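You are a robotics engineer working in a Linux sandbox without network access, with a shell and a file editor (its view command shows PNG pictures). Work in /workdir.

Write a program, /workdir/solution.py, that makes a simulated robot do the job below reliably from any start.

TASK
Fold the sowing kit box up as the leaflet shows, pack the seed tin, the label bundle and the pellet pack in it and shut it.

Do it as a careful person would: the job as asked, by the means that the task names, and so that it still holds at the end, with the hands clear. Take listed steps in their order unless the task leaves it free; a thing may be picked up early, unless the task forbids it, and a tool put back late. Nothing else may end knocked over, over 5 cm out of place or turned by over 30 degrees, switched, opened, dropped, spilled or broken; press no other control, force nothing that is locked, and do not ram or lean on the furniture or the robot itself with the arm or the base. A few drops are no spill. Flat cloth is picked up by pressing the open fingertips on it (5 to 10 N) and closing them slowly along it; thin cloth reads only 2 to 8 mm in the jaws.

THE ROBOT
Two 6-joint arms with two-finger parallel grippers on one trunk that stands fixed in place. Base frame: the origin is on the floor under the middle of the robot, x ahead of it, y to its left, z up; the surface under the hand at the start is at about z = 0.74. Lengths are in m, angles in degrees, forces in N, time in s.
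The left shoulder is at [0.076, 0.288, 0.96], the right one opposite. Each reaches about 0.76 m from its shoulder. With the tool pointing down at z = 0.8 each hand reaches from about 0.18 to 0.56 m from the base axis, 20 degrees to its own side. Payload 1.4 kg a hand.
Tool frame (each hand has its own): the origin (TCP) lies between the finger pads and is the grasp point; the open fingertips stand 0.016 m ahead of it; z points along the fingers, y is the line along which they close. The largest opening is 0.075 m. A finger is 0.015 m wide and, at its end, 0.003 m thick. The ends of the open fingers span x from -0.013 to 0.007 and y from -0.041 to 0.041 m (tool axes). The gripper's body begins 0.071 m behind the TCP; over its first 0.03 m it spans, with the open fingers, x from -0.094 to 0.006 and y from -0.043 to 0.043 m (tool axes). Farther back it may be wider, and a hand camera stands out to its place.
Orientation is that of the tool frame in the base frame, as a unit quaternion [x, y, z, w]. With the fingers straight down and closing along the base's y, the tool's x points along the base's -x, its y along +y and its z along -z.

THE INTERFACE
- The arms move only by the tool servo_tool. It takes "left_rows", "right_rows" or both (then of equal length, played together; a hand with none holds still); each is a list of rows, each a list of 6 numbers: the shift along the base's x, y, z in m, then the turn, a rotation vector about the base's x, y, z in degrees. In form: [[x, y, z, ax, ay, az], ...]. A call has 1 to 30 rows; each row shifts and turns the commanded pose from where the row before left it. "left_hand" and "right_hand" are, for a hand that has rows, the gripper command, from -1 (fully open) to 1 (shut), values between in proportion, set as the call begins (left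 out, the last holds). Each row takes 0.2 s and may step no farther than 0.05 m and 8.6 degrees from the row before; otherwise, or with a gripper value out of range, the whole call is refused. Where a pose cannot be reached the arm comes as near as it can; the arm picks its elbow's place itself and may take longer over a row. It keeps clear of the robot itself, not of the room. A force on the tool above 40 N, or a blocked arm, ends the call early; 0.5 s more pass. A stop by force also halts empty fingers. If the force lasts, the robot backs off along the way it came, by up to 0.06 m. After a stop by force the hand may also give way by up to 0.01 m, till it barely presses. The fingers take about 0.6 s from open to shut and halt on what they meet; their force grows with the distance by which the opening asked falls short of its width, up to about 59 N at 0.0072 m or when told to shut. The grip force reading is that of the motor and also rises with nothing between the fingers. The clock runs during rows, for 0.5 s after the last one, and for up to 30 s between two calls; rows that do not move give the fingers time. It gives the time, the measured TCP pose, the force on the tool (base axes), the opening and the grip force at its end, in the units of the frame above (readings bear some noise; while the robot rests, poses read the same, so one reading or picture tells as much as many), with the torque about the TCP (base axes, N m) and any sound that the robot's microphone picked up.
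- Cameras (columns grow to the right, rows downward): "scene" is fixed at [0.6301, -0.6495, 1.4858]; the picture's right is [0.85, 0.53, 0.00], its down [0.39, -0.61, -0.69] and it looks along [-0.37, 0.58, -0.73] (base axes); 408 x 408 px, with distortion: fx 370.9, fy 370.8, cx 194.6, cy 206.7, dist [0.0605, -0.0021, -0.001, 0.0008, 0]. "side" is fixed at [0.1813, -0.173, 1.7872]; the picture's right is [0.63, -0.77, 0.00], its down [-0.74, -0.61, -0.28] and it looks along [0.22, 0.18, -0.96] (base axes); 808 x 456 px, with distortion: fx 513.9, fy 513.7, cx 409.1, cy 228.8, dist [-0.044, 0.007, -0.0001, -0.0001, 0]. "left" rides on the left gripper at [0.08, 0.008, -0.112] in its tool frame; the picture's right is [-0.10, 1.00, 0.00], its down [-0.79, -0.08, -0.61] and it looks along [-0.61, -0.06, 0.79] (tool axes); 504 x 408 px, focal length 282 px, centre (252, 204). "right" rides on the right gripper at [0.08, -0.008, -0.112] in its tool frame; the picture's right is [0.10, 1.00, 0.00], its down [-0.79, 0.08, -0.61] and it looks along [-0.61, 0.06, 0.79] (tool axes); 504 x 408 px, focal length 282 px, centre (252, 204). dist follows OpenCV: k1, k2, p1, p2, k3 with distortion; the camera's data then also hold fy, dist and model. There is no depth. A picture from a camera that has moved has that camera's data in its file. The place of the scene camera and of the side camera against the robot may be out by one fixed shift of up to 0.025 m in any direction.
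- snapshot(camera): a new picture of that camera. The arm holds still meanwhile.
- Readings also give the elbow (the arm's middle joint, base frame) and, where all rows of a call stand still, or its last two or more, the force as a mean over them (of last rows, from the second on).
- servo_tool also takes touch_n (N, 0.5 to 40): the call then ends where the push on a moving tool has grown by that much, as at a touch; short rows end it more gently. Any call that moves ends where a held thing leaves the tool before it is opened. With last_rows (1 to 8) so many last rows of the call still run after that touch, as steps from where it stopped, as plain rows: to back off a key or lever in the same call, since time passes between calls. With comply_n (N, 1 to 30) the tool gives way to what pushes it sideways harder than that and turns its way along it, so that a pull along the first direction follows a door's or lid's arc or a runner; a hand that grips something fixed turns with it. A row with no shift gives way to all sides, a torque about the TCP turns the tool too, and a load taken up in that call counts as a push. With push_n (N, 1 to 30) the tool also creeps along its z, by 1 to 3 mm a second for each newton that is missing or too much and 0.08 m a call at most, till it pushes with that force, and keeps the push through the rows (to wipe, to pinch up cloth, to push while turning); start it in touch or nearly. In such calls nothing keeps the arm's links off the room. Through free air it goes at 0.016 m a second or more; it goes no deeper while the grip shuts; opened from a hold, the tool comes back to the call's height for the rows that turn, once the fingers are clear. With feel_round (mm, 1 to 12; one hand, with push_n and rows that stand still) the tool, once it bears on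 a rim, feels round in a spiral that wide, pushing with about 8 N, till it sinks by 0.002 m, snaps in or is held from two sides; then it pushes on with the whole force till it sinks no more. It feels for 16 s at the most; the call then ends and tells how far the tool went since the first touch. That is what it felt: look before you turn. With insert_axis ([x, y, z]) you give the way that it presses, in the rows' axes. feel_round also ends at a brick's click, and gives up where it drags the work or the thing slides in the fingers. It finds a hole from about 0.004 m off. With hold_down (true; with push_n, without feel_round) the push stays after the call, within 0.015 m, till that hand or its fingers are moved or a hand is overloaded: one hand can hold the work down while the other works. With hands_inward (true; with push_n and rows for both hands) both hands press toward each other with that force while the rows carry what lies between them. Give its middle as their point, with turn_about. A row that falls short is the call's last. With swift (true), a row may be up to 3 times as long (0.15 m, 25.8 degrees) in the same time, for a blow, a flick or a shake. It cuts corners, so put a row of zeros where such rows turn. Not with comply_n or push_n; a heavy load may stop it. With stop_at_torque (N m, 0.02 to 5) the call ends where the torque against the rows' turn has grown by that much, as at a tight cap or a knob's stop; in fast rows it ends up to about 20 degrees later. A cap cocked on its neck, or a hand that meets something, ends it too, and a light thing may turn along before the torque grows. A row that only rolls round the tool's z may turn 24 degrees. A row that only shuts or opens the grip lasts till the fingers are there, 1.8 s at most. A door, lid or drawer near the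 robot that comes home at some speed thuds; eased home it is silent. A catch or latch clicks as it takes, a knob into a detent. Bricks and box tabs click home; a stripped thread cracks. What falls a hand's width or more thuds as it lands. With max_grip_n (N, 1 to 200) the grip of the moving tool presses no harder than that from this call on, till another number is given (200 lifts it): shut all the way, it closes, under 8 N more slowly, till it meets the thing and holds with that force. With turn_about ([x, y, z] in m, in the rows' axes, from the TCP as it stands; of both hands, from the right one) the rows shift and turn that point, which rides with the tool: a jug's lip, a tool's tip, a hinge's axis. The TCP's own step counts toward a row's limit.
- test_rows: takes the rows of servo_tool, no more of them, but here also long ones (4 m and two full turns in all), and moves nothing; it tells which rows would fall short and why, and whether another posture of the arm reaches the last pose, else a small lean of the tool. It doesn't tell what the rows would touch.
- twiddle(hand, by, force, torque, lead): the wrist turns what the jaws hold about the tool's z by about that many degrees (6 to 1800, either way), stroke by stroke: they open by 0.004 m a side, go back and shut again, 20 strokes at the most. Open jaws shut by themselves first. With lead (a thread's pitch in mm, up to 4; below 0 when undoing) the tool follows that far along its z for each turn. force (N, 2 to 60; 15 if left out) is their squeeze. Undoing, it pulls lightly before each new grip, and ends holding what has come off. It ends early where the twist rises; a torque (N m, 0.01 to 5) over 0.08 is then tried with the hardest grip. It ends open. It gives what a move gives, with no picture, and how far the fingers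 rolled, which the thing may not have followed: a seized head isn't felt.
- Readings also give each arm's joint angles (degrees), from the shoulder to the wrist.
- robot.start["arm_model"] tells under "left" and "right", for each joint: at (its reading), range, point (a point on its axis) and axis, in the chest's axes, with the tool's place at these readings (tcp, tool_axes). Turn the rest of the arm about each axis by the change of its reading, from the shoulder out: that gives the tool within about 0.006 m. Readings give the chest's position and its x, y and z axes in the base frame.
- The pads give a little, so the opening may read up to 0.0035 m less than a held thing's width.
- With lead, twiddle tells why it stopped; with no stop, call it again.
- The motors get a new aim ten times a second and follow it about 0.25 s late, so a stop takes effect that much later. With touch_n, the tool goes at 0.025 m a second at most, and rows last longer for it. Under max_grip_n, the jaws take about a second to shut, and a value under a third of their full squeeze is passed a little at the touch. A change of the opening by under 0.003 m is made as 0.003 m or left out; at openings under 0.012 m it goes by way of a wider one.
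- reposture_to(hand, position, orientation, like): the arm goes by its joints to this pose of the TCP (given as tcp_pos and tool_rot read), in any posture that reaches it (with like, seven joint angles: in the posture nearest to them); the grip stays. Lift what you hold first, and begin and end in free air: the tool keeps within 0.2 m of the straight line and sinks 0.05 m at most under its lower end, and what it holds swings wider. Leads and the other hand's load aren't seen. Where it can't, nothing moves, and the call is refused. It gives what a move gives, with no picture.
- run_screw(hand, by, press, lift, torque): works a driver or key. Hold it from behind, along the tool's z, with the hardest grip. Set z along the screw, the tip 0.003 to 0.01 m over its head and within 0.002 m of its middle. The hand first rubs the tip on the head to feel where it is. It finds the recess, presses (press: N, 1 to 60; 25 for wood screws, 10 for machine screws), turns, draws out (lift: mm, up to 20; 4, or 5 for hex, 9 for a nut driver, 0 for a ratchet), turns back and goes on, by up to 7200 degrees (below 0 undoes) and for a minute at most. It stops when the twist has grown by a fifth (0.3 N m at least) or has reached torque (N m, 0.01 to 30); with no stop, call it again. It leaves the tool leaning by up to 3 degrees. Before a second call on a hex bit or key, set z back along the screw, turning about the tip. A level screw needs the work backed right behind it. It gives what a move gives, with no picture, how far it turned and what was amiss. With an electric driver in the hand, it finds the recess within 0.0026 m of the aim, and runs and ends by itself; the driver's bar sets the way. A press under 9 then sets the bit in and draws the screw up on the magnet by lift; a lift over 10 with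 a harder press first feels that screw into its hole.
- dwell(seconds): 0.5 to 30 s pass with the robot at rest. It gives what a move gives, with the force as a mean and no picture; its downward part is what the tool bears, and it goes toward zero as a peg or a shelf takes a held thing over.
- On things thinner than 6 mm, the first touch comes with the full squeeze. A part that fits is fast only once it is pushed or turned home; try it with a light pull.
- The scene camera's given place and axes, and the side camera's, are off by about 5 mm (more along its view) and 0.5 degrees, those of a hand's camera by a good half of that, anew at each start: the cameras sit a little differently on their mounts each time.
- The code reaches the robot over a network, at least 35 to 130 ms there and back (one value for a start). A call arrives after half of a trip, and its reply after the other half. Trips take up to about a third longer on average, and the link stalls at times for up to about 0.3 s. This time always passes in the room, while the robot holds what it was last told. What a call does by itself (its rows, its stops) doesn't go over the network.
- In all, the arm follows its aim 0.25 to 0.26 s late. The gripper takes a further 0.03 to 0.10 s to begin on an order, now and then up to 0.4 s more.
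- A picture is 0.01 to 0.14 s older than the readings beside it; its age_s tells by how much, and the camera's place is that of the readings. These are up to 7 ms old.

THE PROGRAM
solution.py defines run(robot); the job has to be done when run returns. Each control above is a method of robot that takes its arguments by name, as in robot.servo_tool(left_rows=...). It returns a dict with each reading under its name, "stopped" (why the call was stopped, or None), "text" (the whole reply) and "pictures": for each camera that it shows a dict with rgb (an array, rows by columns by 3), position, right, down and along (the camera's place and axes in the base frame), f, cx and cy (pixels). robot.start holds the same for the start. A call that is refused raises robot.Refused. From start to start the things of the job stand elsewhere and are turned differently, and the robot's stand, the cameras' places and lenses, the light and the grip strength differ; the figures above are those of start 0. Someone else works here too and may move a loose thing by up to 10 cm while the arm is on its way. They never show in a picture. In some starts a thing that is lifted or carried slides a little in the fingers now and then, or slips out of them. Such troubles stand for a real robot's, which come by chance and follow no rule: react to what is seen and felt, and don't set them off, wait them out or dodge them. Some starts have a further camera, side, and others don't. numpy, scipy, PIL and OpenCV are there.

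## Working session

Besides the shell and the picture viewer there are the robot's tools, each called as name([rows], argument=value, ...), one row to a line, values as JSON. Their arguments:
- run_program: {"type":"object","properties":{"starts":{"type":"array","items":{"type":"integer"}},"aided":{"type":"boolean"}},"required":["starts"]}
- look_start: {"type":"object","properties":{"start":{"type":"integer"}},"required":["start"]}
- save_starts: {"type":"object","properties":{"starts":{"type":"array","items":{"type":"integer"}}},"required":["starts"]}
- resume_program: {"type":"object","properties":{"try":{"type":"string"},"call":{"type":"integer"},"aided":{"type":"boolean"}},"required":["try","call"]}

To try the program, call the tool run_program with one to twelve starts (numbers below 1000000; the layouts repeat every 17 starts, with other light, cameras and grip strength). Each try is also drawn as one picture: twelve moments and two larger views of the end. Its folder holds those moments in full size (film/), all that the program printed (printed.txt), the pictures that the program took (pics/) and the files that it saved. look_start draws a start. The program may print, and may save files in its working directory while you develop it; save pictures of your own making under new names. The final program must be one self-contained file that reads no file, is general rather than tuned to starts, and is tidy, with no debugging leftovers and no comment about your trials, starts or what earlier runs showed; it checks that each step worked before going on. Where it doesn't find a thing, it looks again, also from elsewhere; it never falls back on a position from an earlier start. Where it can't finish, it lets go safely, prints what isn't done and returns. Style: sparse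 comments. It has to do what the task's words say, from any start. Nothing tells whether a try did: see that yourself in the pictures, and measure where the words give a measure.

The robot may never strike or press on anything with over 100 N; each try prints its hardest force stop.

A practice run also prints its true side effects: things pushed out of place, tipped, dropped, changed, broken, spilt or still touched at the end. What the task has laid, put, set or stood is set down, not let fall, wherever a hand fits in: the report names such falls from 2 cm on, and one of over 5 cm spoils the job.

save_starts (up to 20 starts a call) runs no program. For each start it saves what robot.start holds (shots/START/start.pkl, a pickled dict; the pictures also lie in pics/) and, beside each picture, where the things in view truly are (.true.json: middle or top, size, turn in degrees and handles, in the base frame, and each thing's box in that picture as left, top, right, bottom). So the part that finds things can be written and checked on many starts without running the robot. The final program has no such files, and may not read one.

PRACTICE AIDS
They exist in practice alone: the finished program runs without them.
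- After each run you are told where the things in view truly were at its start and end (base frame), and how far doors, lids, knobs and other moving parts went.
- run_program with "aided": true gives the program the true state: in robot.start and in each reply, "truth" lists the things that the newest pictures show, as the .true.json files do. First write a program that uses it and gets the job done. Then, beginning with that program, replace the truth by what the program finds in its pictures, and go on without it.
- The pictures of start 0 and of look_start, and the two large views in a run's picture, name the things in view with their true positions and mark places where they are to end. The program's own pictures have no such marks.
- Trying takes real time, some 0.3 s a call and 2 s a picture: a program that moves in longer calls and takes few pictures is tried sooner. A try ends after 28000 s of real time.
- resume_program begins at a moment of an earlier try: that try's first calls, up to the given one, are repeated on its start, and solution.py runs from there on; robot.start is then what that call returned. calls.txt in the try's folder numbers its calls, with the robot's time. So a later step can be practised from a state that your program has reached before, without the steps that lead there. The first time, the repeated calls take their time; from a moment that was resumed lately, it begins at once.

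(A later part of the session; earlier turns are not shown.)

```bash
cd /workdir; cat src/g_lid.py src/b_box.py
```

```text
    def drags(self, hand, spots, states):
        """Ways to lead a fingertip along with a spot of the card while the box moves through these states."""
        R, corner = UPRIGHT, LOWEST
        found = []
        for spot in spots:
            keep, room, joints = np.arange(len(R)), np.full(len(R), 20.0), np.zeros((len(R), len(states), 6))
            places = vec(*[box.world(vec(*spot, CARD)) for box in states])
            places += SLIP * (places - places.mean(0))
            for k, box in enumerate(states):
                axes = rot(EZ, box.yaw - states[0].yaw) @ R[keep]
                joints[keep, k], margin = ik(hand, places[k] - apply(axes, corner[keep]), axes)
                keep, margin = keep[margin > 6], margin[margin > 6]
                room[keep] = np.minimum.reduce([room[keep], margin - 3, self.rooms(hand, joints[keep, k], 0, raised([box]))])
                keep = keep[room[keep] > 2]
            found += [(worth(room[i]) - 8 * (1 + R[i, 2, 2]), joints[i], places, R[i], corner[i]) for i in keep]
        return sorted(found, key=lambda f: -f[0])[:150]

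    def shift(self, goal, spots, press=8):
        """Slides the box toward a pose under a fingertip of each hand. The fingertips slip a little on the way."""
        arms, box = self.arms, self.box
        way = vec(goal.x - box.x, goal.y - box.y, wrap(goal.yaw - box.yaw))
        way /= np.ceil((np.linalg.norm(way[:2]) + 0.002 * abs(way[2])) / 0.13 + 1e-6)
        states = [Box(*(vec(box.x, box.y, box.yaw) + t * way), box.angles) for t in np.linspace(0, 1, 4)]
        left, right = found = [self.drags(h, spots, states) for h in HANDS]
        if not left or not right:
            raise OutOfReach('no way to slide the box')
        spheres = [arm_spheres(h, vec(*[f[1] for f in fs]), 0) for h, fs in zip(HANDS, found)]
        gaps = np.min([sphere_gap(spheres[0][:, k], spheres[1][:, k]) for k in range(4)], axis=0)
        span = cdist([f[2][0] for f in left], [f[2][0] for f in right])
        score = worth(500 * gaps - 8) + vec(*[f[0] for f in left])[:, None] + [f[0] for f in right] + 60 * np.minimum(span, 0.2)
        score[span < 0.09] = -np.inf
        if score.max() == -np.inf:
            raise OutOfReach('no way to slide the box')
        chosen = {h: fs[i][2:] for h, fs, i in zip(HANDS, found, np.unravel_index(np.argmax(score), score.shape))}
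        say('shift', round(score.max(), 1), fmt(way * (1e3, 1e3, 1), 0), *[f'{h} {fmt(box.local(c[0][0]) * 1e3, 0)} {fmt(-c[1][:, 2], 2)}' for h, c in chosen.items()])
        for hand in HANDS:
            self.park(hand)
        turns, paths, ends = rot(EZ, np.linspace(0, way[2], 4)), {}, {}
        for hand, (places, R, corner) in chosen.items():
            self.hold(hand, places[0], R, corner, press)
            places = places + (self.held_at - places[0]) * (1, 1, 0)
            heading = unit(np.gradient(places, axis=0) + 1e-9)
            paths[hand] = solve(hand, places, turns @ R, corner, press * (0.35 * heading - EZ))
            ends[hand] = places[-1] + 0.002 * heading[-1]
        arms.run(paths, step=0.013)
        for _ in range(3):
            short = {h: (ends[h] - arms.point(h, corner)) * (1, 1, 0) for h, (_, _, corner) in chosen.items()}
            if max(map(np.linalg.norm, short.values())) < 0.004:
                break
            arms.run({h: [moved(h, arms.aimed(h), short[h])] for h in HANDS})
        self.box, self.holder = states[-1], None
        places = {h: np.r_[arms.point(h, corner)[:2], TABLE + CARD] for h, (_, _, corner) in chosen.items()}
        arms.run({h: [solve(h, places[h] + z * EZ, turns[-1] @ R, corner) for z in (0, 0.02, 0.07)] for h, (_, R, corner) in chosen.items()}, step=0.02)

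    def tow(self, goal):
        """Slides the tray to a pose by its rolled wall."""
        arms, box = self.arms, self.box
        way = vec(goal.x - box.x, goal.y - box.y, wrap(goal.yaw - box.yaw))
        states = [Box(*(vec(box.x, box.y, box.yaw) + t * way), box.angles) for t in np.linspace(0, 1, 7)]
        places, point, options = vec(*[s.world(vec(0, -0.0735, 0.032)) for s in states]), TIP * EZ, []
        for hand, flip, lean in itertools.product(HANDS, (1, -1), range(-40, 41, 10)):
            R = vec(*[s.axes @ astride(-EY, 0, lean, flip) for s in states])
            q, margin = ik(hand, places - R @ point, R)
            keywords = dict(width=0.04, other=arm_spheres(OTHER[hand], PARK[OTHER[hand]], WIDE))
            options.append((0.2 * abs(lean), hand, q, margin.min(), keywords, (hand, R, q)))
        hand, R, q = self.choose(options, 'the front wall')
        say('tow', hand, fmt(way * (1e3, 1e3, 1), 0), fmt(-R[0][:, 2], 2))
        self.park(OTHER[hand])
        self.travel(hand, moved(hand, q[0], 0.06 * EZ), 0.04)
        lead = arms.settle(hand, places[0], R[0], point, 0.002)
        if not 0.004 < arms.jaws(hand, 0, 15) < 0.016:
            raise Trouble('the front wall is not in the jaws')
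        arms.move(hand, solve(hand, places + lead, R, point), step=0.01, turn=3)
        lead = arms.settle(hand, places[-1], R[-1], point, 0.002, lead)
        arms.jaws(hand, 0.035)
        arms.move(hand, [moved(hand, arms.aimed(hand), h * EZ) for h in (0.03, 0.06)], step=0.02)
        self.relocate(states[-1])

    def nose_works(self, outward, places, forces, states, skip, tilts, hands=HANDS):
        """The ways to lead shut fingers along places with the hand leant outward."""
        swing, tilt, spin = grid((-30, -15, 0, 15, 30), tilts, range(0, 360, 30))
        R, works = self.box.axes @ leaning(outward + swing, tilt, spin), []
        for hand in hands:
            q, margin = ik(hand, places[:, None] - R @ NOSE, R)
            for i in np.flatnonzero(margin.min(0) > 4):
                aims = solve(hand, places, R[i], NOSE, forces)
                room = min(min(self.rooms(hand, a, 0, s.slabs(skip)) for a, s in zip(q[:, i], states)), margin[:, i].min(), joint_room(aims).min() + 4, 20)
                cost = 0.1 * abs(swing[i]) + 0.3 * abs(tilt[i] - tilts[0]) + 5 * max(-R[i, 2, 0], 0)
                works.append((room, cost, hand, q[:, i], aims, 0, (hand, R[i], q[:, i])))
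        return works

    def on_panel(self, states, name, ys):
        return vec(*[s.frames()[name][0] @ (0, y, 0) + s.frames()[name][1] for s, y in zip(states, ys)])

    def lift_lid(self, holds):
        """Carries the lid up by its flap, drawn taut, so that the back wall is creased and keeps it off the table."""
        arms, angles = self.arms, self.box.angles
        total = np.linspace(angles['back wall'] + angles['lid'], 63, 61)
        states = [self.box.but(back_wall=0.85 * a, lid=0.15 * a) for a in total]
        places = self.on_panel(states, 'lid flap', 0 * total + 0.286)
        rolls, widths = np.minimum(angles['lid flap'] - 88 + total, 18), 0 * total + 0.003
        points, forces = np.tile(TIP * EZ, (61, 1)), rot(EX, total) @ vec(0, 1.5, 1) @ self.box.axes.T
        path = [a[::10] for a in (states, places, rolls, points, widths + 0.02, forces)]
        (hand, flip, lean, q), stance, score = self.pair(self.astride_works(EY, *path, ['lid', 'lid flap']), holds, path[0], 14, forces[30], 'the lid')
        say('lid', round(score, 1), hand, flip, lean, 'hold', stance[0], fmt(self.box.local(stance[1]) * 1e3), fmt(-stance[2][:, 2] @ self.box.axes, 2))
        self.take_hold(stance)
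        R, point = self.astride_tool(EY, rolls, points, flip, lean)
        self.travel(hand, solve(hand, places[0] - 0.07 * R[0][:, 2], R[0], point[0]), 0.03)
        arms.settle(hand, places[0], R[0], point[0], 0.003)
        say('jaws', arms.jaws(hand, 0, 14))
        at = self.follow(hand, places, R, point, forces, limit=9, stride=0.03)
        back = np.arange(at, min(at - 1, 13), -6)
        self.bear(hand, [solve(hand, places[k], R[k], point[k]) for k in back], np.zeros(3), step=0.025)
        arms.jaws(hand, 0.04)
        k = back[-1]
        arms.move(hand, solve(hand, places[k] - 0.07 * R[k][:, 2], R[k], point[k]))
        self.box = self.box.but(back_wall=20, lid=2)

    def raise_back(self, holds):
        """Gets under the lid and slides down it toward its crease while pushing the back wall up against the ears."""
        arms, angles, behind = self.arms, self.box.angles, self.box.axes[:, 1]
        creased = angles['lid'] > 24
        lid = angles['lid'] + np.minimum(np.arange(121), 14)
        wall = np.interp(range(121), (14 * creased, 120), (angles['back wall'], 93))
        states, total = [self.box.but(back_wall=a, lid=b) for a, b in zip(wall, lid)], wall + lid
        ys = np.interp(total, (60, 76), (0.25, 0.128)) if creased else np.interp(total, (52, total[-1] - 8), (0.25, 0.158))
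        places = self.on_panel(states, 'lid', ys)
        forces = vec(*[0.8 * self.pushing(s, ['back wall'], p) for s, p in zip(states, places)])
        forces -= 3 * ((ys < 0.135) & (wall < 45))[:, None] * behind
        path = [a[::20] for a in (places, forces, states)]
        works = self.nose_works(90, *path, ['back wall', 'lid', 'lid flap'], (58, 50, 66))
        (hand, R, q), stance, score = self.pair(works, holds, path[2], 16, forces[-1], 'the lid')
        say('lid', round(score, 1), hand, fmt(-R[:, 2] @ self.box.axes, 2), fmt(R[:, 0] @ self.box.axes, 2), 'hold', stance[0], fmt(self.box.local(stance[1]) * 1e3), fmt(-stance[2][:, 2] @ self.box.axes, 2))
        self.take_hold(stance)
        under = places[0] - 0.012 * states[0].frames()['lid'][0][:, 2]
        outside = under + (max(behind @ (self.on_panel(states[:1], 'lid flap', [0.31])[0] - under), 0.02) + 0.01) * behind
        self.travel(hand, solve(hand, outside + 0.04 * EZ, R, NOSE), 0)
        arms.move(hand, solve(hand, outside, R, NOSE), step=0.02)
        arms.settle(hand, under, R, NOSE, 0.003)
        at = self.follow(hand, places, np.tile(R, (121, 1, 1)), np.tile(NOSE, (121, 1)), forces, limit=11, stride=0.018 - 0.006 * creased)
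        self.bear(hand, solve(hand, np.vstack([places[at::-10], outside]) + self.slid(), R, NOSE), np.zeros(3), step=0.025)
        self.box = self.box.but(back_wall=max(rest_after(wall[at]) - 8, angles['back wall']))

    def shut_lid(self):
        """One hand's open fingers hold the back wall up and the lid half down; the other tucks the flap in."""
        arms, box = self.arms, self.box
        angles, behind, width = box.angles, box.axes[:, 1], 0.048
        t = np.linspace(0, 1, 41)
        wall, lid = np.interp(t, (0, 0.8), (angles['back wall'], 91)), np.interp(t, (0, 0.8, 1), (angles['lid'], max(angles['lid'], 46), 60))
        rising = [box.but(back_wall=a, lid=b) for a, b in zip(wall, lid)]
        places, rolls = self.on_panel(rising, 'lid', 0 * t + 0.164), np.interp(lid, (46, 62), (-57, -44))
        forces = np.interp(t, (0, 0.8), (1, 4.5))[:, None] * -behind - np.interp(t, (0.4, 1), (0, 2))[:, None] * EZ
        tucking = [box.but(back_wall=87, lid=a, lid_flap=b) for a, b in zip(64 + 6 * t, np.interp(t, (0, 1), (angles['lid flap'], 106)))]
        spots = self.on_panel(tucking, 'lid flap', 0 * t + 0.293) - 0.002 * vec(*[s.frames()['lid flap'][0][:, 2] for s in tucking])
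        pushes = vec(*[0.8 * self.pushing(s, ['lid flap'], p) for s, p in zip(tucking, spots)])
        stop = box.world(vec(0, -0.08, 0.036))
        upper, lower = np.tile((0, -width / 2 - 0.0015, TIP), (41, 1)), vec(0, width / 2 + 0.0015, TIP)
        backs = self.astride_works(EY, *[a[::10] for a in (rising, places, rolls, upper, 0 * t + width, 2 * forces)], list(PANELS))
        fronts = self.nose_works(270, np.r_[[stop], spots[::10]], np.r_[[6 * behind], pushes[::10]], rising[:1] + tucking[::10], list(PANELS), (52, 45, 58))
        options = [(worth(a[0]) + worth(b[0]) - a[1] - b[1], a[6], b[6]) for a in backs for b in fronts if a[2] != b[2] and min(a[0], b[0]) > 0]
        if not options:
            raise OutOfReach('no way to reach the lid with both hands')
        score, (hand, flip, lean, _), (other, axes, _) = max(options, key=lambda o: o[0])
        say('shut', round(score, 1), hand, flip, lean, other, fmt(-axes[:, 2] @ box.axes, 2), fmt(axes[:, 0] @ box.axes, 2))
        R, point = self.astride_tool(EY, rolls, upper, flip, lean)
        self.park(hand)
        self.travel(other, solve(other, stop - 0.03 * behind + 0.04 * EZ, axes, NOSE), 0)
        lead = arms.settle(other, stop - 0.006 * behind, axes, NOSE, 0.002)
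        self.holder, self.held_at = (other, stop + lead, axes, NOSE, 0), stop
        self.travel(hand, solve(hand, places[0] + 0.08 * behind + 0.04 * EZ, R[0], point[0]), width)
        arms.move(hand, solve(hand, places[0] + 0.05 * behind, R[0], point[0]), step=0.02)
        arms.settle(hand, places[0] + 0.012 * behind, R[0], point[0], 0.002)
        self.follow(hand, places, R, point, forces, limit=11, stride=0.012, share=1.0)
        tool, tip = self.astride_tool(EY, rolls[-1], lower, flip, lean)
        place, shift = arms.point(hand, tip), self.slid()
        self.bear(hand, [solve(hand, place, tool, tip, -3 * EZ)], np.zeros(3))
        start = spots[0] + 0.012 * EZ - 0.008 * behind
        arms.move(other, [solve(other, p + shift, axes, NOSE) for p in (stop - 0.04 * behind, start - 0.04 * behind)], step=0.02)
        self.holder, self.held_at = (hand, place, tool, tip, 3), place - shift
        arms.settle(other, start + self.slid(), axes, NOSE, 0.003)
        self.follow(other, spots, np.tile(axes, (41, 1, 1)), np.tile(NOSE, (41, 1)), pushes, limit=16, stride=0.009, share=1.0)
        here = arms.point(other, NOSE)
        lead = arms.aimed(other) - solve(other, here, axes, NOSE)

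        def closing(roll, force):
            (tool, low), (_, high) = (self.astride_tool(EY, roll, p, flip, lean) for p in (lower, upper[0]))
            return solve(hand, place + tool @ (high - low), tool, high, force)

        for roll, press, sink in ((-38, 6, 0.007), (-32, 8, 0.014), (-27, 9, 0.021)):
            arms.run({hand: [closing(roll, -press * EZ - 4 * behind)], other: [solve(other, here - sink * EZ, axes, NOSE) + lead]}, step=0.008)
        here = arms.point(other, NOSE)
        top = box.world(vec(0, -0.05, 0.053)) + self.slid()
        arms.run({hand: [closing(-25, -9 * EZ - behind)], other: [solve(other, here + d, axes, NOSE) for d in (0 * EZ, -0.015 * behind + 0.003 * EZ, -0.02 * behind + 0.05 * EZ)]}, step=0.015)
        arms.move(other, solve(other, top + 0.05 * EZ, axes, NOSE), step=0.015)
        for press in (1, 4, 8):
            arms.move(other, solve(other, top, axes, NOSE, -press * EZ), step=0.012)
        self.holder = None
        tool, tip = self.astride_tool(EY, -20, lower, flip, lean)
        arms.move(hand, [solve(hand, place + d, tool, tip) for d in (0 * EZ, 0.01 * behind + 0.01 * EZ, 0.02 * behind + 0.08 * EZ)])
        arms.move(other, [solve(other, top + z * EZ, axes, NOSE) for z in (0, 0.02, 0.08)], step=0.012)
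        self.box = box.but(back_wall=88, lid=94, lid_flap=86, left_lid_wing=92, right_lid_wing=92)


CARD = 0.003
CREASE = 1.75
LEAFLET_LEAN = 20.0
LEAFLET_HEIGHT = 0.28
LEAFLET_WIDTH = 0.42
SIZES = {'seed tin': (0.053, 0.053, 0.02), 'label bundle': (0.1, 0.02, 0.018), 'pellet pack': (0.07, 0.045, 0.02)}


def mirrored(half):
    return half + [(-x, y) for x, y in half[::-1]]


def blank_panels():
    """Name -> (parent, middle of the crease, outward direction, outline) of the flat blank."""
    panels = {
        'base': (None, (0, 0), (0, 1), mirrored([(81.5, -76.6), (81.5, 76.5)])),
        'front wall': ('base', (0, -76.6), (0, -1), mirrored([(82.5, -124.7), (82.5, -76.6)])),
        'wall top': ('front wall', (0, -124.7), (0, -1), mirrored([(79.5, -131.5), (79.5, -124.7)])),
        'inner wall': ('wall top', (0, -131.5), (0, -1), mirrored([(76.5, -177.8), (79, -131.5)])),
        'back wall': ('base', (0, 76.5), (0, 1), mirrored([(81.5, 76.5), (81.5, 124.3)])),
        'lid': ('back wall', (0, 124.3), (0, 1), mirrored([(77, 124.3), (77, 267.6)])),
        'lid flap': ('lid', (0, 267.6), (0, 1), mirrored([(73, 267.6), (61, 310.1)])),
    }
    right = {
        'side': ('base', (81.5, 0), (1, 0), [(81.5, -73.3), (130.3, -73.3), (130.3, 73.3), (81.5, 73.3)]),
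        'front ear': ('side', (106.8, -73.3), (0, -1),
                      [(85, -133.2), (118, -133.2), (128.5, -115), (128.5, -73.3), (85, -73.3)]),
        'back ear': ('side', (106.8, 73.3), (0, 1), [(85, 73.3), (128.5, 73.3), (128.5, 110), (118, 130), (85, 130)]),
        'lid wing': ('lid', (77, 198), (1, 0), [(77, 132), (86, 134.5), (95, 141), (104, 151), (112, 163),
                                                (117.7, 176), (117.7, 247), (77, 262.5)]),
    }
    for word, s in (('left', -1), ('right', 1)):
        for name, (parent, crease, out, outline) in right.items():
            panels[f'{word} {name}'] = (f'{word} side' if parent == 'side' else parent, (s * crease[0], crease[1]),
                                        (s * out[0], out[1]), [(s * x, y) for x, y in outline[::s]])
    return {name: (parent, vec(*crease, CARD * 500) / 1000, vec(*out, 0), np.array(outline) / 1000)
            for name, (parent, crease, out, outline) in panels.items()}


PANELS = blank_panels()
EXTENTS = {name: (np.r_[panel[3].min(0), 0], np.r_[panel[3].max(0), CARD]) for name, panel in PANELS.items()}


def slab_gap(points, slabs, far=0.016):
    """The least distance, up to `far`, from each set of points (..., n, 3) to slabs (axes, origin, low and high corner)."""
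    flat = points.reshape(-1, 3)
    least = np.full(len(flat), far)
    bounds = [(R @ (low + high) / 2 + t, np.abs(R) @ (high - low) / 2 + far) for R, t, low, high in slabs]
    near = np.flatnonzero(flat[:, 2] < max((middle[2] + half[2] for middle, half in bounds), default=0))
    x, y, z = flat[near].T.copy()
    for (R, t, low, high), (middle, half) in zip(slabs, bounds):
        i = near[(np.abs(x - middle[0]) < half[0]) & (np.abs(y - middle[1]) < half[1]) & (np.abs(z - middle[2]) < half[2])]
        p = (flat[i] - t) @ R
        least[i] = np.minimum(least[i], np.linalg.norm(np.maximum(np.maximum(low - p, p - high), 0), axis=1))
    return least.reshape(points.shape[:-1]).min(-1)


def raised(states):
    """The slabs of all panels that are off the table in any of these states."""
    return list({np.round(slab[0], 2).tobytes() + slab[2].tobytes(): slab for s in states for slab in s.slabs(s.flat())}.values())


class Box:
    """Where the box stands and how far each crease is folded."""

    def __init__(self, x, y, yaw, angles=None):
        self.x, self.y, self.yaw = x, y, yaw
        self.angles = dict.fromkeys(PANELS, 0.0) if angles is None else dict(angles)
        self.placed = {}

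    def but(self, **angles):
        return Box(self.x, self.y, self.yaw, {**self.angles, **{k.replace('_', ' '): v for k, v in angles.items()}})

    def bent(self, angles):
        return Box(self.x, self.y, self.yaw, {**self.angles, **angles})

    @property
    def axes(self):
        return rot(EZ, self.yaw)

    def world(self, p):
        return np.asarray(p, float) @ self.axes.T + (self.x, self.y, TABLE)

    def local(self, p):
        return (np.asarray(p, float) - (self.x, self.y, TABLE)) @ self.axes

    def frames(self):
        """Name -> (R, t) that take points of the flat blank to where that panel has them."""
        frames = self.placed
        for name, (parent, crease, out, _) in PANELS.items():
            if name in frames:
                break
            if parent is None:
                frames[name] = self.axes, vec(self.x, self.y, TABLE)
            else:
                R, t = frames[parent]
                fold = rot((out[1], -out[0], 0), self.angles[name])
                frames[name] = R @ fold, t + R @ (crease - fold @ crease)
        return frames

    def slabs(self, skip=()):
        return [(R, t, *EXTENTS[name]) for name, (R, t) in self.frames().items() if name not in skip]

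    def flat(self):
        """The panels that lie on the table."""
        return [n for n, (R, t) in self.frames().items() if R[2, 2] > 0.97 and (R @ PANELS[n][1] + t)[2] < TABLE + 0.01]

    def corners(self, name):
        R, t = self.frames()[name]
        outline = PANELS[name][3]
        return np.vstack([np.c_[outline, np.full(len(outline), z)] for z in (0, CARD)]) @ R.T + t

    def hinge(self, name):
        """A point on a crease and the axis about which it folds."""
        _, crease, out, _ = PANELS[name]
        R, t = self.frames()[name]
        return R @ crease + t, R @ np.cross(out, EZ)

    def spring(self, name, angle):
        """The moment that holds a crease at an angle, from where it rests now."""
        _, crease, out, outline = PANELS[name]
        edge = outline[np.abs((outline - crease[:2]) @ out[:2]) < 0.001]
        strain = min(angle - self.angles[name], 17.5 + 0.3 * max(angle, 25))
        return CREASE * np.ptp(edge, axis=0).max() * np.radians(strain + 6)


def rest_after(angle):
    return float(np.clip(0.62 * (angle - 18), 0, 95))


def reach_of(name):
    _, crease, out, outline = PANELS[name]
    return ((outline - crease[:2]) @ out[:2]).max()


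def edge_of(name):
    _, crease, out, _ = PANELS[name]
    return crease * (1, 1, 0) + reach_of(name) * out


def footing(spot):
    """The mean lever at which the table's friction acts on card that is pressed down at a spot."""
    low, high = next(e for e in EXTENTS.values() if (e[0][:2] <= spot).all() and (spot <= e[1][:2]).all())
    corners = grid(*zip(low[:2], high[:2])).T
    offsets = np.abs(corners - spot)
    return (1 - offsets / (high - low)[:2]).prod(1) @ np.linalg.norm(offsets, axis=1)


class Item:
    """One of the things to pack, lying flat."""

    def __init__(self, name, place, yaw):
        self.name, self.place, self.yaw = name, np.asarray(place, float), yaw
        self.size, self.round = vec(*SIZES[name]), name == 'seed tin'

    def slab(self):
        half = self.size * (0.5, 0.5, 0)
        return rot(EZ, self.yaw), self.place, -half, self.size - half

    def outline(self, length=1.0):
        """Points round its foot and its top, in its own frame."""
        angles = np.arange(0, 360, 22.5)
        ring = np.c_[cosd(angles), sind(angles)]
        ring = ring if self.round else np.clip(2 * ring, -1, 1) * (length, 1)
        return np.vstack([np.c_[ring / 2, 0 * angles + z] for z in (0, 1)]) * self.size

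    def points(self, length=1.0):
        return self.outline(length) @ rot(EZ, self.yaw).T + self.place


class Leaflet:
    """The leaflet's stand, as a board that leans back from the line between its two front feet."""

    def __init__(self, right, left):
        self.middle, self.half = (right + left) / 2, np.linalg.norm(left - right) / 2
        along = unit(left - right)
        self.axes = np.c_[np.cross(along, EZ), along, EZ]

    def gap(self, spheres):
        x, y, z = np.moveaxis((spheres[..., :3] - self.middle) @ self.axes, -1, 0)
        out = np.stack([z * sind(LEAFLET_LEAN) - x * cosd(LEAFLET_LEAN), np.abs(y) - self.half, z - LEAFLET_HEIGHT], -1)
        return (np.linalg.norm(np.maximum(out, 0), axis=-1) + np.minimum(out.max(-1), 0) - spheres[..., 3]).min(-1)
```

```bash
cd /workdir; cat src/e_job.py src/c_arms.py; cat dev/shim.py
```

```text
PARK = {'left': vec(15, 0, 100, 60, 0, 0), 'right': vec(-15, 0, 100, 60, 0, 0)}
FRONT = ['front wall', 'wall top', 'inner wall']
ROLLED = dict(zip(FRONT, (90, 80, 100)))
NOSE = vec(0.0015, 0, TIP)
CORNERS = np.array([NOSE + (x, y, 0) for x in (-0.0055, 0.0055) for y in (-0.003, 0.003)])
GRASP = vec(0, 0, 0.012)
GRIP = 18
SLIP = 0.26
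INSIDE = [(0, 0.04), (0.03, 0.04), (-0.03, 0.04), (0, 0.025), (0, 0.055)]
FLOOR = [(0, -0.015), (0, -0.03), (0, 0), (0.02, -0.02), (-0.02, -0.02)]
DRAG_SPOTS = [('base', (0, 0)), ('lid', (0, 0.2)), ('front wall', (0, -0.1)), ('inner wall', (0, -0.155)), ('lid', (0, 0.25)),
              ('back wall', (0, 0.1)), ('lid', (0.05, 0.2)), ('lid', (-0.05, 0.2)), ('base', (0.04, -0.02)), ('base', (-0.04, -0.02))]
PLACES = {'seed tin': (-0.036, -0.011, 0), 'label bundle': (0, 0.038, 0), 'pellet pack': (0.028, -0.014, 90)}


def astride(out, roll, lean, flip):
    """Tool axes with the jaws across a crease: rolled about it and leant along it."""
    along = np.cross(out, EZ)
    z = -EZ * cosd(lean) + along * sind(lean)
    return rot(along, roll) @ np.c_[np.cross(flip * out, z), flip * out, z]


def leaning(azimuth, tilt, spin):
    """Tool axes with the fingers down and the hand leant toward an azimuth."""
    return rot(EZ, azimuth) @ rot(EY, tilt) @ rot(EZ, spin - azimuth) @ DOWN


def upright_axes():
    R = leaning(*grid(range(0, 360, 45), (0, 15, 30, 42), range(0, 360, 30)))
    return R[np.unique(np.round(R.reshape(-1, 9), 3) + 0.0, axis=0, return_index=True)[1]]


UPRIGHT = upright_axes()
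LOWEST = CORNERS[np.argmin(UPRIGHT[:, 2] @ CORNERS.T, axis=1)]


def low_corner(R):
    return 0.0015 + np.clip(-R[2, 0] * 0.05, -0.0055, 0.0055)


def moved(hand, q, shift):
    """Joint angles with the tool shifted, or raised at the shoulder where that is out of reach."""
    p, R = fk(hand, q)
    there, margin = ik(hand, p + shift, R)
    return there if margin > 1 else np.clip(q + vec(0, -150, 0, 0, 0, 0) * shift[2], *LIMITS.T)


def worth(room):
    """The first millimetres of room count most, and with none it cannot be done."""
    return np.where(room > 0, 20 * np.tanh(np.maximum(room, 0) / 9), -np.inf)


class Job:
    def __init__(self, robot):
        self.arms = Arms(robot)
        self.eyes = Eyes(self.arms)
        self.box = Box(0.4, 0.15, 0)
        self.leaflet = Leaflet(vec(0.53, -0.15, TABLE), vec(0.53, 0.6, TABLE))
        self.table, self.home, self.items = None, None, {}
        self.holder, self.held_at, self.taken = None, None, None
        self.tries, self.calibrated, self.doing = collections.Counter(), False, 'find the box'
        self.slides, self.attempt, self.dice, self.righted = 0, 1, np.random.default_rng(0), set()

    def rooms(self, hand, q, width, slabs=(), tip=0.012):
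        """How much room each posture leaves to the trunk, the table, the leaflet and the things, in steps of 2 mm."""
        p, R = fk(hand, q)
        spheres = arm_spheres(hand, q, width)
        gap = np.minimum(trunk_gap(spheres), (spheres[..., 18:, 2] - spheres[..., 18:, 3]).min(-1) - TABLE)
        shape = hand_points(hand, round(width, 3))
        shape = shape[shape[:, 2] < TIP - tip]
        points = p[..., None, :] + shape @ np.swapaxes(R, -1, -2)
        gap = np.minimum(gap, ((points[..., 2] - TABLE) / np.clip((TIP - shape[:, 2]) / 0.1, 0.12, 1)).min(-1))
        gap = np.minimum(gap, self.leaflet.gap(spheres))
        slabs = list(slabs) + [item.slab() for name, item in self.items.items() if name != self.taken and not (self.taken and self.packed(name))]
        return 500 * np.minimum(gap, 3 * (slab_gap(points, slabs) - 0.002))

    def room(self, hand, q, width, slabs=(), other=None, tip=0.012):
        other = self.arms.spheres(OTHER[hand]) if other is None else other
        return min(self.rooms(hand, q, width, slabs, tip).min(), 500 * sphere_gap(arm_spheres(hand, q, width), other).min())

    def whim(self):
        """A cost that makes a new try go about it in another way."""
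        return self.dice.uniform(0, 4 * min(self.attempt - 1, 3))

    def choose(self, options, what):
        """The option with most room. Each is (cost, hand, joints, margin, keywords for room, result)."""
        best, result = -np.inf, None
        options = [(cost + self.whim(), *rest) for cost, *rest in options]
        for cost, hand, q, margin, keywords, value in sorted(options, key=lambda o: o[0] - min(o[3], 20)):
            if min(margin, 20) - cost <= best or margin < 2:
                continue
            room = min(margin, 20, self.room(hand, q, **keywords))
            if room > 0 and room - cost > best:
                best, result = room - cost, value
        if result is None:
            raise OutOfReach(f'no way to reach {what}')
        return result

    def travel(self, hand, goal, width=None, rest=0):
        """Through free air to the joint angles of the goal."""
        arms = self.arms
        start = arms.aimed(hand)
        opening = max(arms.width(hand), width or 0)

        aside = 0.07 * SIDE[hand] * EY
        vias = [[], [PARK[hand]]] + [[moved(hand, goal, aside + (x, 0, 0.03))] for x in (0, -0.05, 0.05)]
        best = None
        for height, via in itertools.product((0, 0.04, 0.08, 0.14), vias):
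            knots = [start, moved(hand, start, height * EZ), *via, moved(hand, goal, height * EZ), goal]
            path = np.vstack([np.linspace(a, b, int(np.abs(b - a).max() / 5) + 2)[1:] for a, b in zip(knots, knots[1:])])
            room = min(self.room(hand, path, opening, self.box.slabs(), tip=-0.1), 12)
            if best is None or room - 0.03 * len(path) > best[0]:
                best = room - 0.03 * len(path), path, room
            if room == 12:
                break
        ends = self.room(hand, vec(start, goal), opening, self.box.slabs(), tip=-0.1)
        if best[2] < min(ends, 0) - 1:
            raise Trouble(f'no free way for the {hand} hand')
        arms.move(hand, np.vstack([best[1]] + [goal] * rest), width, step=0.045, turn=8, max_grip_n=200)

    def park(self, hand):
        if np.abs(self.arms.aimed(hand) - PARK[hand]).max() > 3:
            self.travel(hand, PARK[hand])
        if self.arms.adrift[hand]:
            self.arms.rehome(hand, PARK[hand])


class Trouble(Exception):
    pass


class OutOfReach(Trouble):
    pass


class Arms:
    """Both arms, moved along paths of joint readings."""

    def __init__(self, robot):
        self.robot = robot
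        self.reading = robot.start
        MEASURED.update(NOMINAL)
        self.aim = {h: self.read(h) for h in HANDS}
        self.adrift = dict.fromkeys(HANDS, 0)
        self.fleeing, self.clicks = False, 0

    def call(self, control, **arguments):
        reply = getattr(self.robot, control)(**arguments)
        self.clicks += str(reply.get('heard')).count('click')
        return reply

    def read(self, hand):
        return vec(*self.reading[hand + '_tcp_pos']), Rot.from_quat(self.reading[hand + '_tool_rot']).as_matrix()

    def width(self, hand):
        return self.reading[hand + '_width']

    def joints(self, hand):
        return ik(hand, *self.read(hand), NOMINAL)[0]

    def aimed(self, hand):
        return ik(hand, *self.aim[hand], NOMINAL)[0]

    def pose(self, hand):
        return fk(hand, self.joints(hand))

    def point(self, hand, point):
        p, R = self.pose(hand)
        return p + R @ point

    def spheres(self, hand):
        return arm_spheres(hand, self.joints(hand), self.width(hand))

    def force(self, hand, point):
        """The force that the hand puts on what it touches, from how far the joints give."""
        q = self.joints(hand)
        weight = 1 / vec(0.5, 0.5, 0.5, 0.07, 0.07, 0.07)
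        torque = STIFFNESS * np.radians(self.aimed(hand) - q)
        return np.linalg.lstsq(jacobian(hand, q, point) * weight[:, None], weight * torque, rcond=None)[0]

    def run(self, paths, widths=None, step=0.03, turn=6.0, carry=False, **options):
        """Plays the paths together. Card that slips from between the fingers is no reason to stop."""
        at = dict(self.aim)
        rows, knots = {h: [] for h in paths}, []
        for i in range(max(len(path) for path in paths.values())):
            moves = {}
            for h, path in paths.items():
                p, R = fk(h, path[min(i, len(path) - 1)], NOMINAL)
                moves[h] = np.r_[p - at[h][0], rotvec(R @ at[h][1].T)]
                at[h] = p, R
            size = max(max(np.linalg.norm(m[:3]) / step, np.linalg.norm(m[3:]) / turn) for m in moves.values())
            n = max(int(np.ceil(size - 1e-6)), 1)
            knots += [i] * n
            for h, m in moves.items():
                rows[h] += [(m / n).tolist()] * n
        grips = {h + '_hand': float(np.clip(1 - 2 * w / WIDE, -1, 1)) for h, w in (widths or {}).items()}
        for first in range(0, len(knots), 30):
            self.reading = self.call('servo_tool', **{h + '_rows': r[first:first + 30] for h, r in rows.items()}, **grips, **options)
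            stop = self.reading['stopped']
            if stop:
                done = knots[first + int((re.findall(r'row (\d+)', stop) or [1])[0]) - 1]
                rest = {h: paths[h][min(done, len(paths[h]) - 1):] if h in paths else [self.aimed(h)] for h in HANDS}
                self.aim, self.adrift = {h: self.read(h) for h in HANDS}, dict.fromkeys(HANDS, 0)
                if carry or 'left the tool' not in stop:
                    raise Trouble(stop)
                return self.run(rest, widths, step, turn, **options)
            for h in paths:
                short = ''.join(str(v) for k, v in self.reading.items() if k.startswith(h + ' hand out'))
                self.adrift[h] += sum(float(m) + float(d) / 500 for m, d in re.findall(r'by ([\d.]+) m and ([\d.]+) deg', short))
        self.aim = at
        if max(self.adrift[h] for h in paths) > 0.015 and not self.fleeing:
            raise Trouble('an arm fell short of its way')

    def rehome(self, hand, q):
        """Goes to a posture by an absolute order, after which the aim is known exactly again."""
        p, R = fk(hand, q, NOMINAL)
        self.reading = self.call('reposture_to', hand=hand, position=p.tolist(), orientation=Rot.from_matrix(R).as_quat().tolist())
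        self.aim[hand], self.adrift[hand] = self.read(hand) if self.reading['stopped'] else (p, R), 0

    def move(self, hand, path, width=None, **options):
        self.run({hand: np.atleast_2d(path)}, None if width is None else {hand: width}, **options)

    def jaws(self, hand, width, force=200, wait=4):
        """Opens or shuts the jaws where the hand is and waits till they rest."""
        self.move(hand, [self.aimed(hand)] * wait, width, max_grip_n=force)
        for _ in range(5):
            before = self.width(hand)
            self.move(hand, [self.aimed(hand)])
            if abs(self.width(hand) - before) < 0.0007:
                break
        return self.width(hand)

    def settle(self, hand, where, R, point, tolerance=0.0012, lead=0, **options):
        """Brings a point of the tool to a place in free air and returns the aim's lead."""
        for _ in range(5):
            self.move(hand, solve(hand, where + lead, R, point), step=0.015, **options)
            error = where - self.point(hand, point)
            if np.linalg.norm(error * (1, 1, 0.4)) < tolerance:
                break
            lead = lead + 0.6 * error
        return lead


def solve(hand, where, R, point, force=None):
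    """Joint angles that put a point of the tool somewhere, and press there with a force."""
    q = ik(hand, where - apply(R, point), R)[0]
    return q if force is None else q + np.degrees(apply(jacobian(hand, q, point), force) / STIFFNESS)


def most_press(hand, q, point):
    """The hardest push down that keeps the aim near enough to the tool for the arm not to count as blocked."""
    J = jacobian(hand, q, point)
    return 0.085 / np.linalg.norm((J * (J[..., 2] / STIFFNESS)[..., None]).sum(-2), axis=-1)


def pressing(hand, where, R, point, press, push=0):
    q = solve(hand, where, R, point)
    J = jacobian(hand, q, point)
    give = apply(J, push - np.minimum(press, most_press(hand, q, point))[..., None] * EZ) / STIFFNESS
    return q + np.degrees(give) / np.maximum(np.linalg.norm((J * give[..., None]).sum(-2), axis=-1, keepdims=True) / 0.087, 1)


import pickle, time, zlib
from PIL import Image
np.set_printoptions(precision=4, suppress=True, linewidth=170)
OFF0 = {'left': np.array([-0.6, -0.09, 0.01, -0.27, 2.12, -2.8]), 'right': np.array([0.29, 0.12, 0.14, 0.64, -1.96, -2.59])}
_f = None
MOCK = globals().get('MOCK', False)
STATES = pickle.loads(zlib.decompress(STATE_BYTES)) if STATE_BYTES else []
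STATE = STATES[0] if STATES else None
def say(*a):
    global _f
    if _f is None: _f = open('out.txt', 'w')
    print(*a, file=_f, flush=True)
def fmt(v, n=1): return '[' + ' '.join(f'{x:.{n}f}' for x in v) + ']'
SHORT = {n: ''.join(w[0] for w in n.split()).upper() for n in PANELS}
class Spy:
    def __init__(s, robot):
        s.robot = robot; s.start = robot.start; s.Refused = robot.Refused; s.n = 0; s.truth = {}; s.fresh = {}; s.job = None; s.log = []; s.last = robot.start; s.verbose = True; s.note(robot.start); s.prev = ''
        s.aim = {h: (np.array(s.start[h + '_tcp_pos']), Rot.from_quat(s.start[h + '_tool_rot']).as_matrix()) for h in HANDS}; s.states = {}
        if STATE: s.n = STATE['n']; s.aim = dict(STATE['aim']); s.truth = {**STATE['truth'], **s.truth}
    def keep(s):
        j = s.job
        s.pics = pickle.dumps({h: {k: v for k, v in s.start['pictures'][h].items() if k != 'rgb'} for h in HANDS})
        pickle.dump(dict(n=s.n, aim=dict(s.aim), truth=dict(s.truth), holder=j.holder, held_at=j.held_at, pictures=s.pics, job=plain(j),
                         reading={k: v for k, v in s.last.items() if k not in ('pictures', 'text', 'truth')}), open('states.pkl', 'ab'))
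    def note(s, r):
        t = r.get('truth')
        if t: s.fresh = {x['name'].replace('sowing kit box ', ''): x for x in t}; s.truth.update(s.fresh)
    def box(s):
        b = s.truth['sowing kit box']; c = b['centre']
        A = [(PANELS[k][1][:2], np.array(s.fresh[k]['pivot'][:2]) - c[:2]) for k in ('left side', 'right side', 'back wall', 'front wall') if k in s.fresh]
        y2 = np.degrees(np.arctan2(sum(a[0] * b[1] - a[1] * b[0] for a, b in A), sum(a @ b for a, b in A))) if A else b['yaw']
        return Box(c[0], c[1], b['yaw'] + 0.5 * np.clip(wrap(y2 - b['yaw']), -1, 1), {n: s.truth[n]['now'] if n in s.truth and n != 'base' else 0.0 for n in PANELS})
    def state(s):
        if 'sowing kit box' not in s.truth: return ''
        b = s.box(); t = s.truth['sowing kit box']['tilt']
        return f'box {b.x*1e3:.0f} {b.y*1e3:.0f} {b.yaw:.1f}' + (f' tilt{t}' if t else ''), {SHORT[n]: round(a) for n, a in b.angles.items()}
    def servo_tool(s, **k):
        r = s.robot.servo_tool(**k); s.n += 1; s.note(r); s.last = r
        for h in HANDS:
            if True:
                p, R = s.aim[h]
                for row in k.get(h + '_rows', []): p = p + row[:3]; R = Rot.from_rotvec(row[3:], degrees=True).as_matrix() @ R
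                s.aim[h] = (np.array(r[h + '_tcp_pos']), Rot.from_quat(r[h + '_tool_rot']).as_matrix()) if r['stopped'] else (p, R)
        s.keep()
        odd = [f'{k}: {str(v)[:90]}' for k, v in r.items() if k not in s.start and 'joints allow' not in k and 'mean force' not in k and 'so far' not in k]
        if s.verbose or odd:
            o = f'#{s.n}'; st = s.state()
            for h in HANDS:
                if h + '_rows' in k and s.job:
                    a = s.job.arms; a.reading = r; b = s.box() if st else s.job.box
                    o += f" {h[0].upper()}{fmt(b.local(a.point(h, NOSE)) * 1e3, 0) if b else ''} w{r[h + '_width'] * 1e3:.0f} f{fmt(-np.array(r[h + '_force']) @ (b.axes if b else np.eye(3)), 0)}"
            if st:
                if s.prev:
                    o += ' ' + ' '.join(f'{n}={a}' for n, a in st[1].items() if a != s.prev[1][n]) + (' ' + st[0] if st[0] != s.prev[0] else '')
                s.prev = st
            if any('would meet' in x for x in odd):
                a = s.job.arms; P = {}
                for h in HANDS:
                    p, R = a.aim[h]
                    for row in k.get(h + '_rows', []): p = p + row[:3]; R = Rot.from_rotvec(row[3:], degrees=True).as_matrix() @ R
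                    P[h] = arm_spheres(h, ik(h, p, R, NOMINAL)[0], a.width(h))
                odd.append(f'GAP {sphere_gap(*P.values()):.3f} trunk {min(trunk_gap(x) for x in P.values()):.3f}')
            say(o, *odd)
        return r
    def reposture_to(s, hand, position, orientation):
        r = s.robot.reposture_to(hand=hand, position=position, orientation=orientation); s.n += 1; s.note(r); s.last = r
        s.aim[hand] = np.array(position), Rot.from_quat(orientation).as_matrix(); s.keep()
        say(f'#{s.n} reposture', hand, fmt((np.array(r[hand + '_tcp_pos']) - position) * 1e3), r['stopped']); return r
    def dwell(s, seconds):
        r = s.robot.dwell(seconds=seconds); s.n += 1; s.note(r); s.last = r; s.keep(); say(f'#{s.n} dwell', r.get('heard', '')); return r
    def snapshot(s, camera):
        r = s.robot.snapshot(camera=camera); s.n += 1; s.note(r); s.shot = r; s.keep(); return r
    def photo(s, camera, name):
        r = s.snapshot(camera); Image.fromarray(r['pictures'][camera]['rgb']).save(name + '.png')
        s.log.append((camera, name, {k: v for k, v in {**s.last, **r}.items() if k != 'text'})); pickle.dump(s.log, open('log.pkl', 'wb'))
    def summary(s):
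        st = s.state(); say('==', st[0], ' '.join(f'{n}={a}' for n, a in st[1].items() if a))
OPT = dict(trust=True, until=None, verbose=True, limit=4)
def plain(j):
    e = j.eyes
    return dict(box=(j.box.x, j.box.y, j.box.yaw, dict(j.box.angles)), home=j.home and (j.home.x, j.home.y, j.home.yaw), table=j.table,
                leaflet=(j.leaflet.middle - j.leaflet.half * j.leaflet.axes[:, 1], j.leaflet.middle + j.leaflet.half * j.leaflet.axes[:, 1]),
                items={n: (i.place, i.yaw) for n, i in j.items.items()}, flags=(j.arms.clicks, j.calibrated), righted=set(j.righted),
                eyes=(e.rig, e.known, e.certainty, dict(e.tints), e.mounts), adrift=dict(j.arms.adrift))
def restore(j, d):
    j.box = Box(*d['box']); j.home = d['home'] and Box(*d['home']); j.table = d['table']; j.leaflet = Leaflet(*d['leaflet'])
    j.items = {n: Item(n, *v) for n, v in d['items'].items()}; j.arms.clicks, j.calibrated = d['flags']; j.righted = set(d.get('righted', ()))
    e = j.eyes; j.arms.adrift = dict(d['adrift'])
    if len(d['eyes'][0]) == 24:
        e.tints, e.mounts = d['eyes'][3:]; e.rig = e.known = np.concatenate([np.r_[r[:6], np.zeros(5), r[6:]] for r in d['eyes'][0].reshape(2, 12)])
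    else: e.rig, e.known, e.certainty, e.tints, e.mounts = d['eyes']
    if j.home: MEASURED.update(e.builds())
def record(kind, **k):
    pickle.dump(dict(kind=kind, **k), open('rec.pkl', 'ab'))
class Stop(Exception): pass
class DevJob(Job):
    def __init__(j, robot):
        global STATE
        if STATES and not MOCK: STATE = min(STATES, key=lambda d: abs(d['reading']['t'] - robot.start['t']) + 1e3 * sum(np.linalg.norm(vec(*d['reading'][h + '_tcp_pos']) - robot.start[h + '_tcp_pos']) for h in HANDS))
        j.spy = spy = Spy(robot); spy.verbose = OPT['verbose']; j.shots = []; j.seen = {}
        if STATE and 'left' not in spy.start.get('pictures', {}) or STATE: spy.start = {**spy.start, 'pictures': pickle.loads(STATE['pictures'])}
        Job.__init__(j, spy); spy.job = j
        if MOCK: robot.job = j
        take = j.eyes.take
        def taking(hand):
            v = take(hand); r = spy.shot; p = dict(r['pictures'][hand]); p['rgb'] = cv2.imencode('.png', np.asarray(p['rgb']))[1].tobytes()
            j.shots.append((hand, p, j.arms.width(hand))); j.seen.update(spy.fresh if r.get('truth') else {}); return v
        j.eyes.take = taking
        if STATE: restore(j, STATE['job']); j.arms.aim = dict(STATE['aim']); j.holder = STATE['holder']; j.held_at = STATE['held_at']
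    def noted(j, kind, fn, *a, **extra):
        j.shots, j.seen = [], {}; before = plain(j); t = time.process_time()
        try: return fn(j, *a)
        finally:
            record(kind, n=j.spy.n, doing=j.doing, before=before, after=plain(j), shots=j.shots, truth=dict(j.spy.truth), seen=list(j.seen), **extra)
            b = j.box; o = f'{kind.upper()} #{j.spy.n} t{j.spy.last["t"]:.0f} cpu{time.process_time() - t:.1f} box {b.x*1e3:.0f} {b.y*1e3:.0f} {b.yaw:.1f}'
            if 'sowing kit box' in j.spy.truth:
                T = j.spy.box(); o += f' err {(b.x-T.x)*1e3:.1f} {(b.y-T.y)*1e3:.1f} {wrap(b.yaw-T.yaw):.1f}'
                o += ' ' + ' '.join(f"{SHORT[n]}={T.angles[n]:.0f}" + ('' if n in j.seen else '?') + (f'({b.angles[n]-T.angles[n]:+.0f})' if abs(b.angles[n]-T.angles[n]) > 1.5 else '') for n in PANELS if max(abs(T.angles[n]), abs(b.angles[n])) > 1.5)
                for n, i in j.items.items():
                    if n in j.seen and (kind != 'look' or np.linalg.norm(i.place[:2] - j.seen[n]['centre'][:2]) > 0.006): o += f" {n[-6:]}{fmt((i.place[:2] - j.seen[n]['centre'][:2]) * 1e3, 0)}" + ('' if i.round else f"{wrap(i.yaw - j.seen[n]['yaw'], 180):.0f}")
                if OPT['trust'] and kind == 'look' and not MOCK: j.box = (T if np.hypot(b.x - T.x, b.y - T.y) > 0.007 or abs(wrap(b.yaw - T.yaw)) > 2 else b).bent({n: T.angles[n] if n in j.seen else b.angles[n] for n in PANELS})
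            else: o += ' ' + ' '.join(f'{SHORT[n]}={a:.0f}' for n, a in b.angles.items() if abs(a) > 1.5)
            say(o, *[f'MISSING {n}' for n in SIZES if n not in j.items]); j.spy.keep()
    def survey(j):
        if STATE: return
        j.noted('survey', Job.survey); d = plain(j)
        xs = np.arange(0.1, 0.45, 0.002); ys = np.arange(-0.7, 0, 0.002)
        say('  leaflet', *[fmt(p[:2], 3) for p in d['leaflet']], 'near', round(xs[np.argmax(j.on_table(np.c_[xs, 0 * xs]) > 0)], 3), 'right', round(ys[np.argmax(j.on_table(np.c_[0 * ys + 0.42, ys]) > 0)], 3), 'home', fmt(d['home'], 3), 'rig', *[fmt(r[:9]) for r in j.eyes.rig.reshape(2, -1)])
    def calibrate(j):
        j.noted('calibrate', Job.calibrate); say('  rig', *[fmt(r) for r in j.eyes.rig.reshape(2, -1)])
    def look(j, changed=(), loose=()): j.noted('look', Job.look, changed, loose, changed=list(changed), loose=list(loose))
    def look_again(j, hand, item): return j.noted('hover', Job.look_again, hand, item, name=item.name)
    def search(j, name): j.noted('search', Job.search, name, name=name)
    def steps(j):
        for step in Job.steps(j):
            if OPT['until'] and re.search(OPT['until'], step[0]) or j.tries[step[0]] >= OPT['limit'] and 'slide' not in step[0]: raise Stop
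            yield step
def run(robot):
    job = DevJob(robot)
    try: job.work(); say('DONE')
    except Stop: say('STOPPED')
    except Trouble as trouble:
        say('FAILED', job.doing, trouble); job.recover()
    except Exception:
        import traceback; say('CRASH', traceback.format_exc())
        if MOCK: raise
```

```bash
cd /workdir; for r in 081_start2 081_start4 081_start5 081_start6; do echo == $r; W=170 ./sx $r | tail -22; done
```

```text
== 081_start2
=== 081_start2
fold left lid wing in 2@631; shut lid 2@901; shut lid 3@937; shut lid 4@970; <   surprise back wall 50 44 1205> <   surprise lid 58 48 281> <   surprise lid flap 63 0 2935> <STOPPED> 
== 081_start4
=== 081_start4
<   surprise left side 82 92 1744> fold left lid wing in 2@585; fold left lid wing in 3@605; find seed tin 2@758; <DONE> 
== 081_start5
=== 081_start5
push right side upright 2@489; push left side upright 2@553; push right side upright 3@572; roll front wall over ears 2@592; push left side upright 3@631; turn left back ear in 2@650; push right side upright 4@672; roll front wall over ears 3@691; click tabs home 2@761; <TROUBLE stopped in row 2 (left hand): arm was blocked (hand on som> click tabs home 3@781; click tabs home 4@851; <TROUBLE stopped in row 1 (left hand): force on tool passed its> fold left lid wing in 2@974; <TROUBLE seed tin is gone> pack seed tin 2@1156; <TROUBLE stopped in row 3 (left hand): force on tool passed its> shut lid 2@1240; <DONE> 
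== 081_start6
=== 081_start6
lift right lid wing 2@515; lift right lid wing 3@534; lift right lid wing 4@553; fold left lid wing in 2@618; find seed tin 2@771; find seed tin 3@788; find seed tin 4@805; <TROUBLE seed tin lies otherwise than it seemed> pack seed tin 2@821; pack seed tin 3@830; <DONE> 
```

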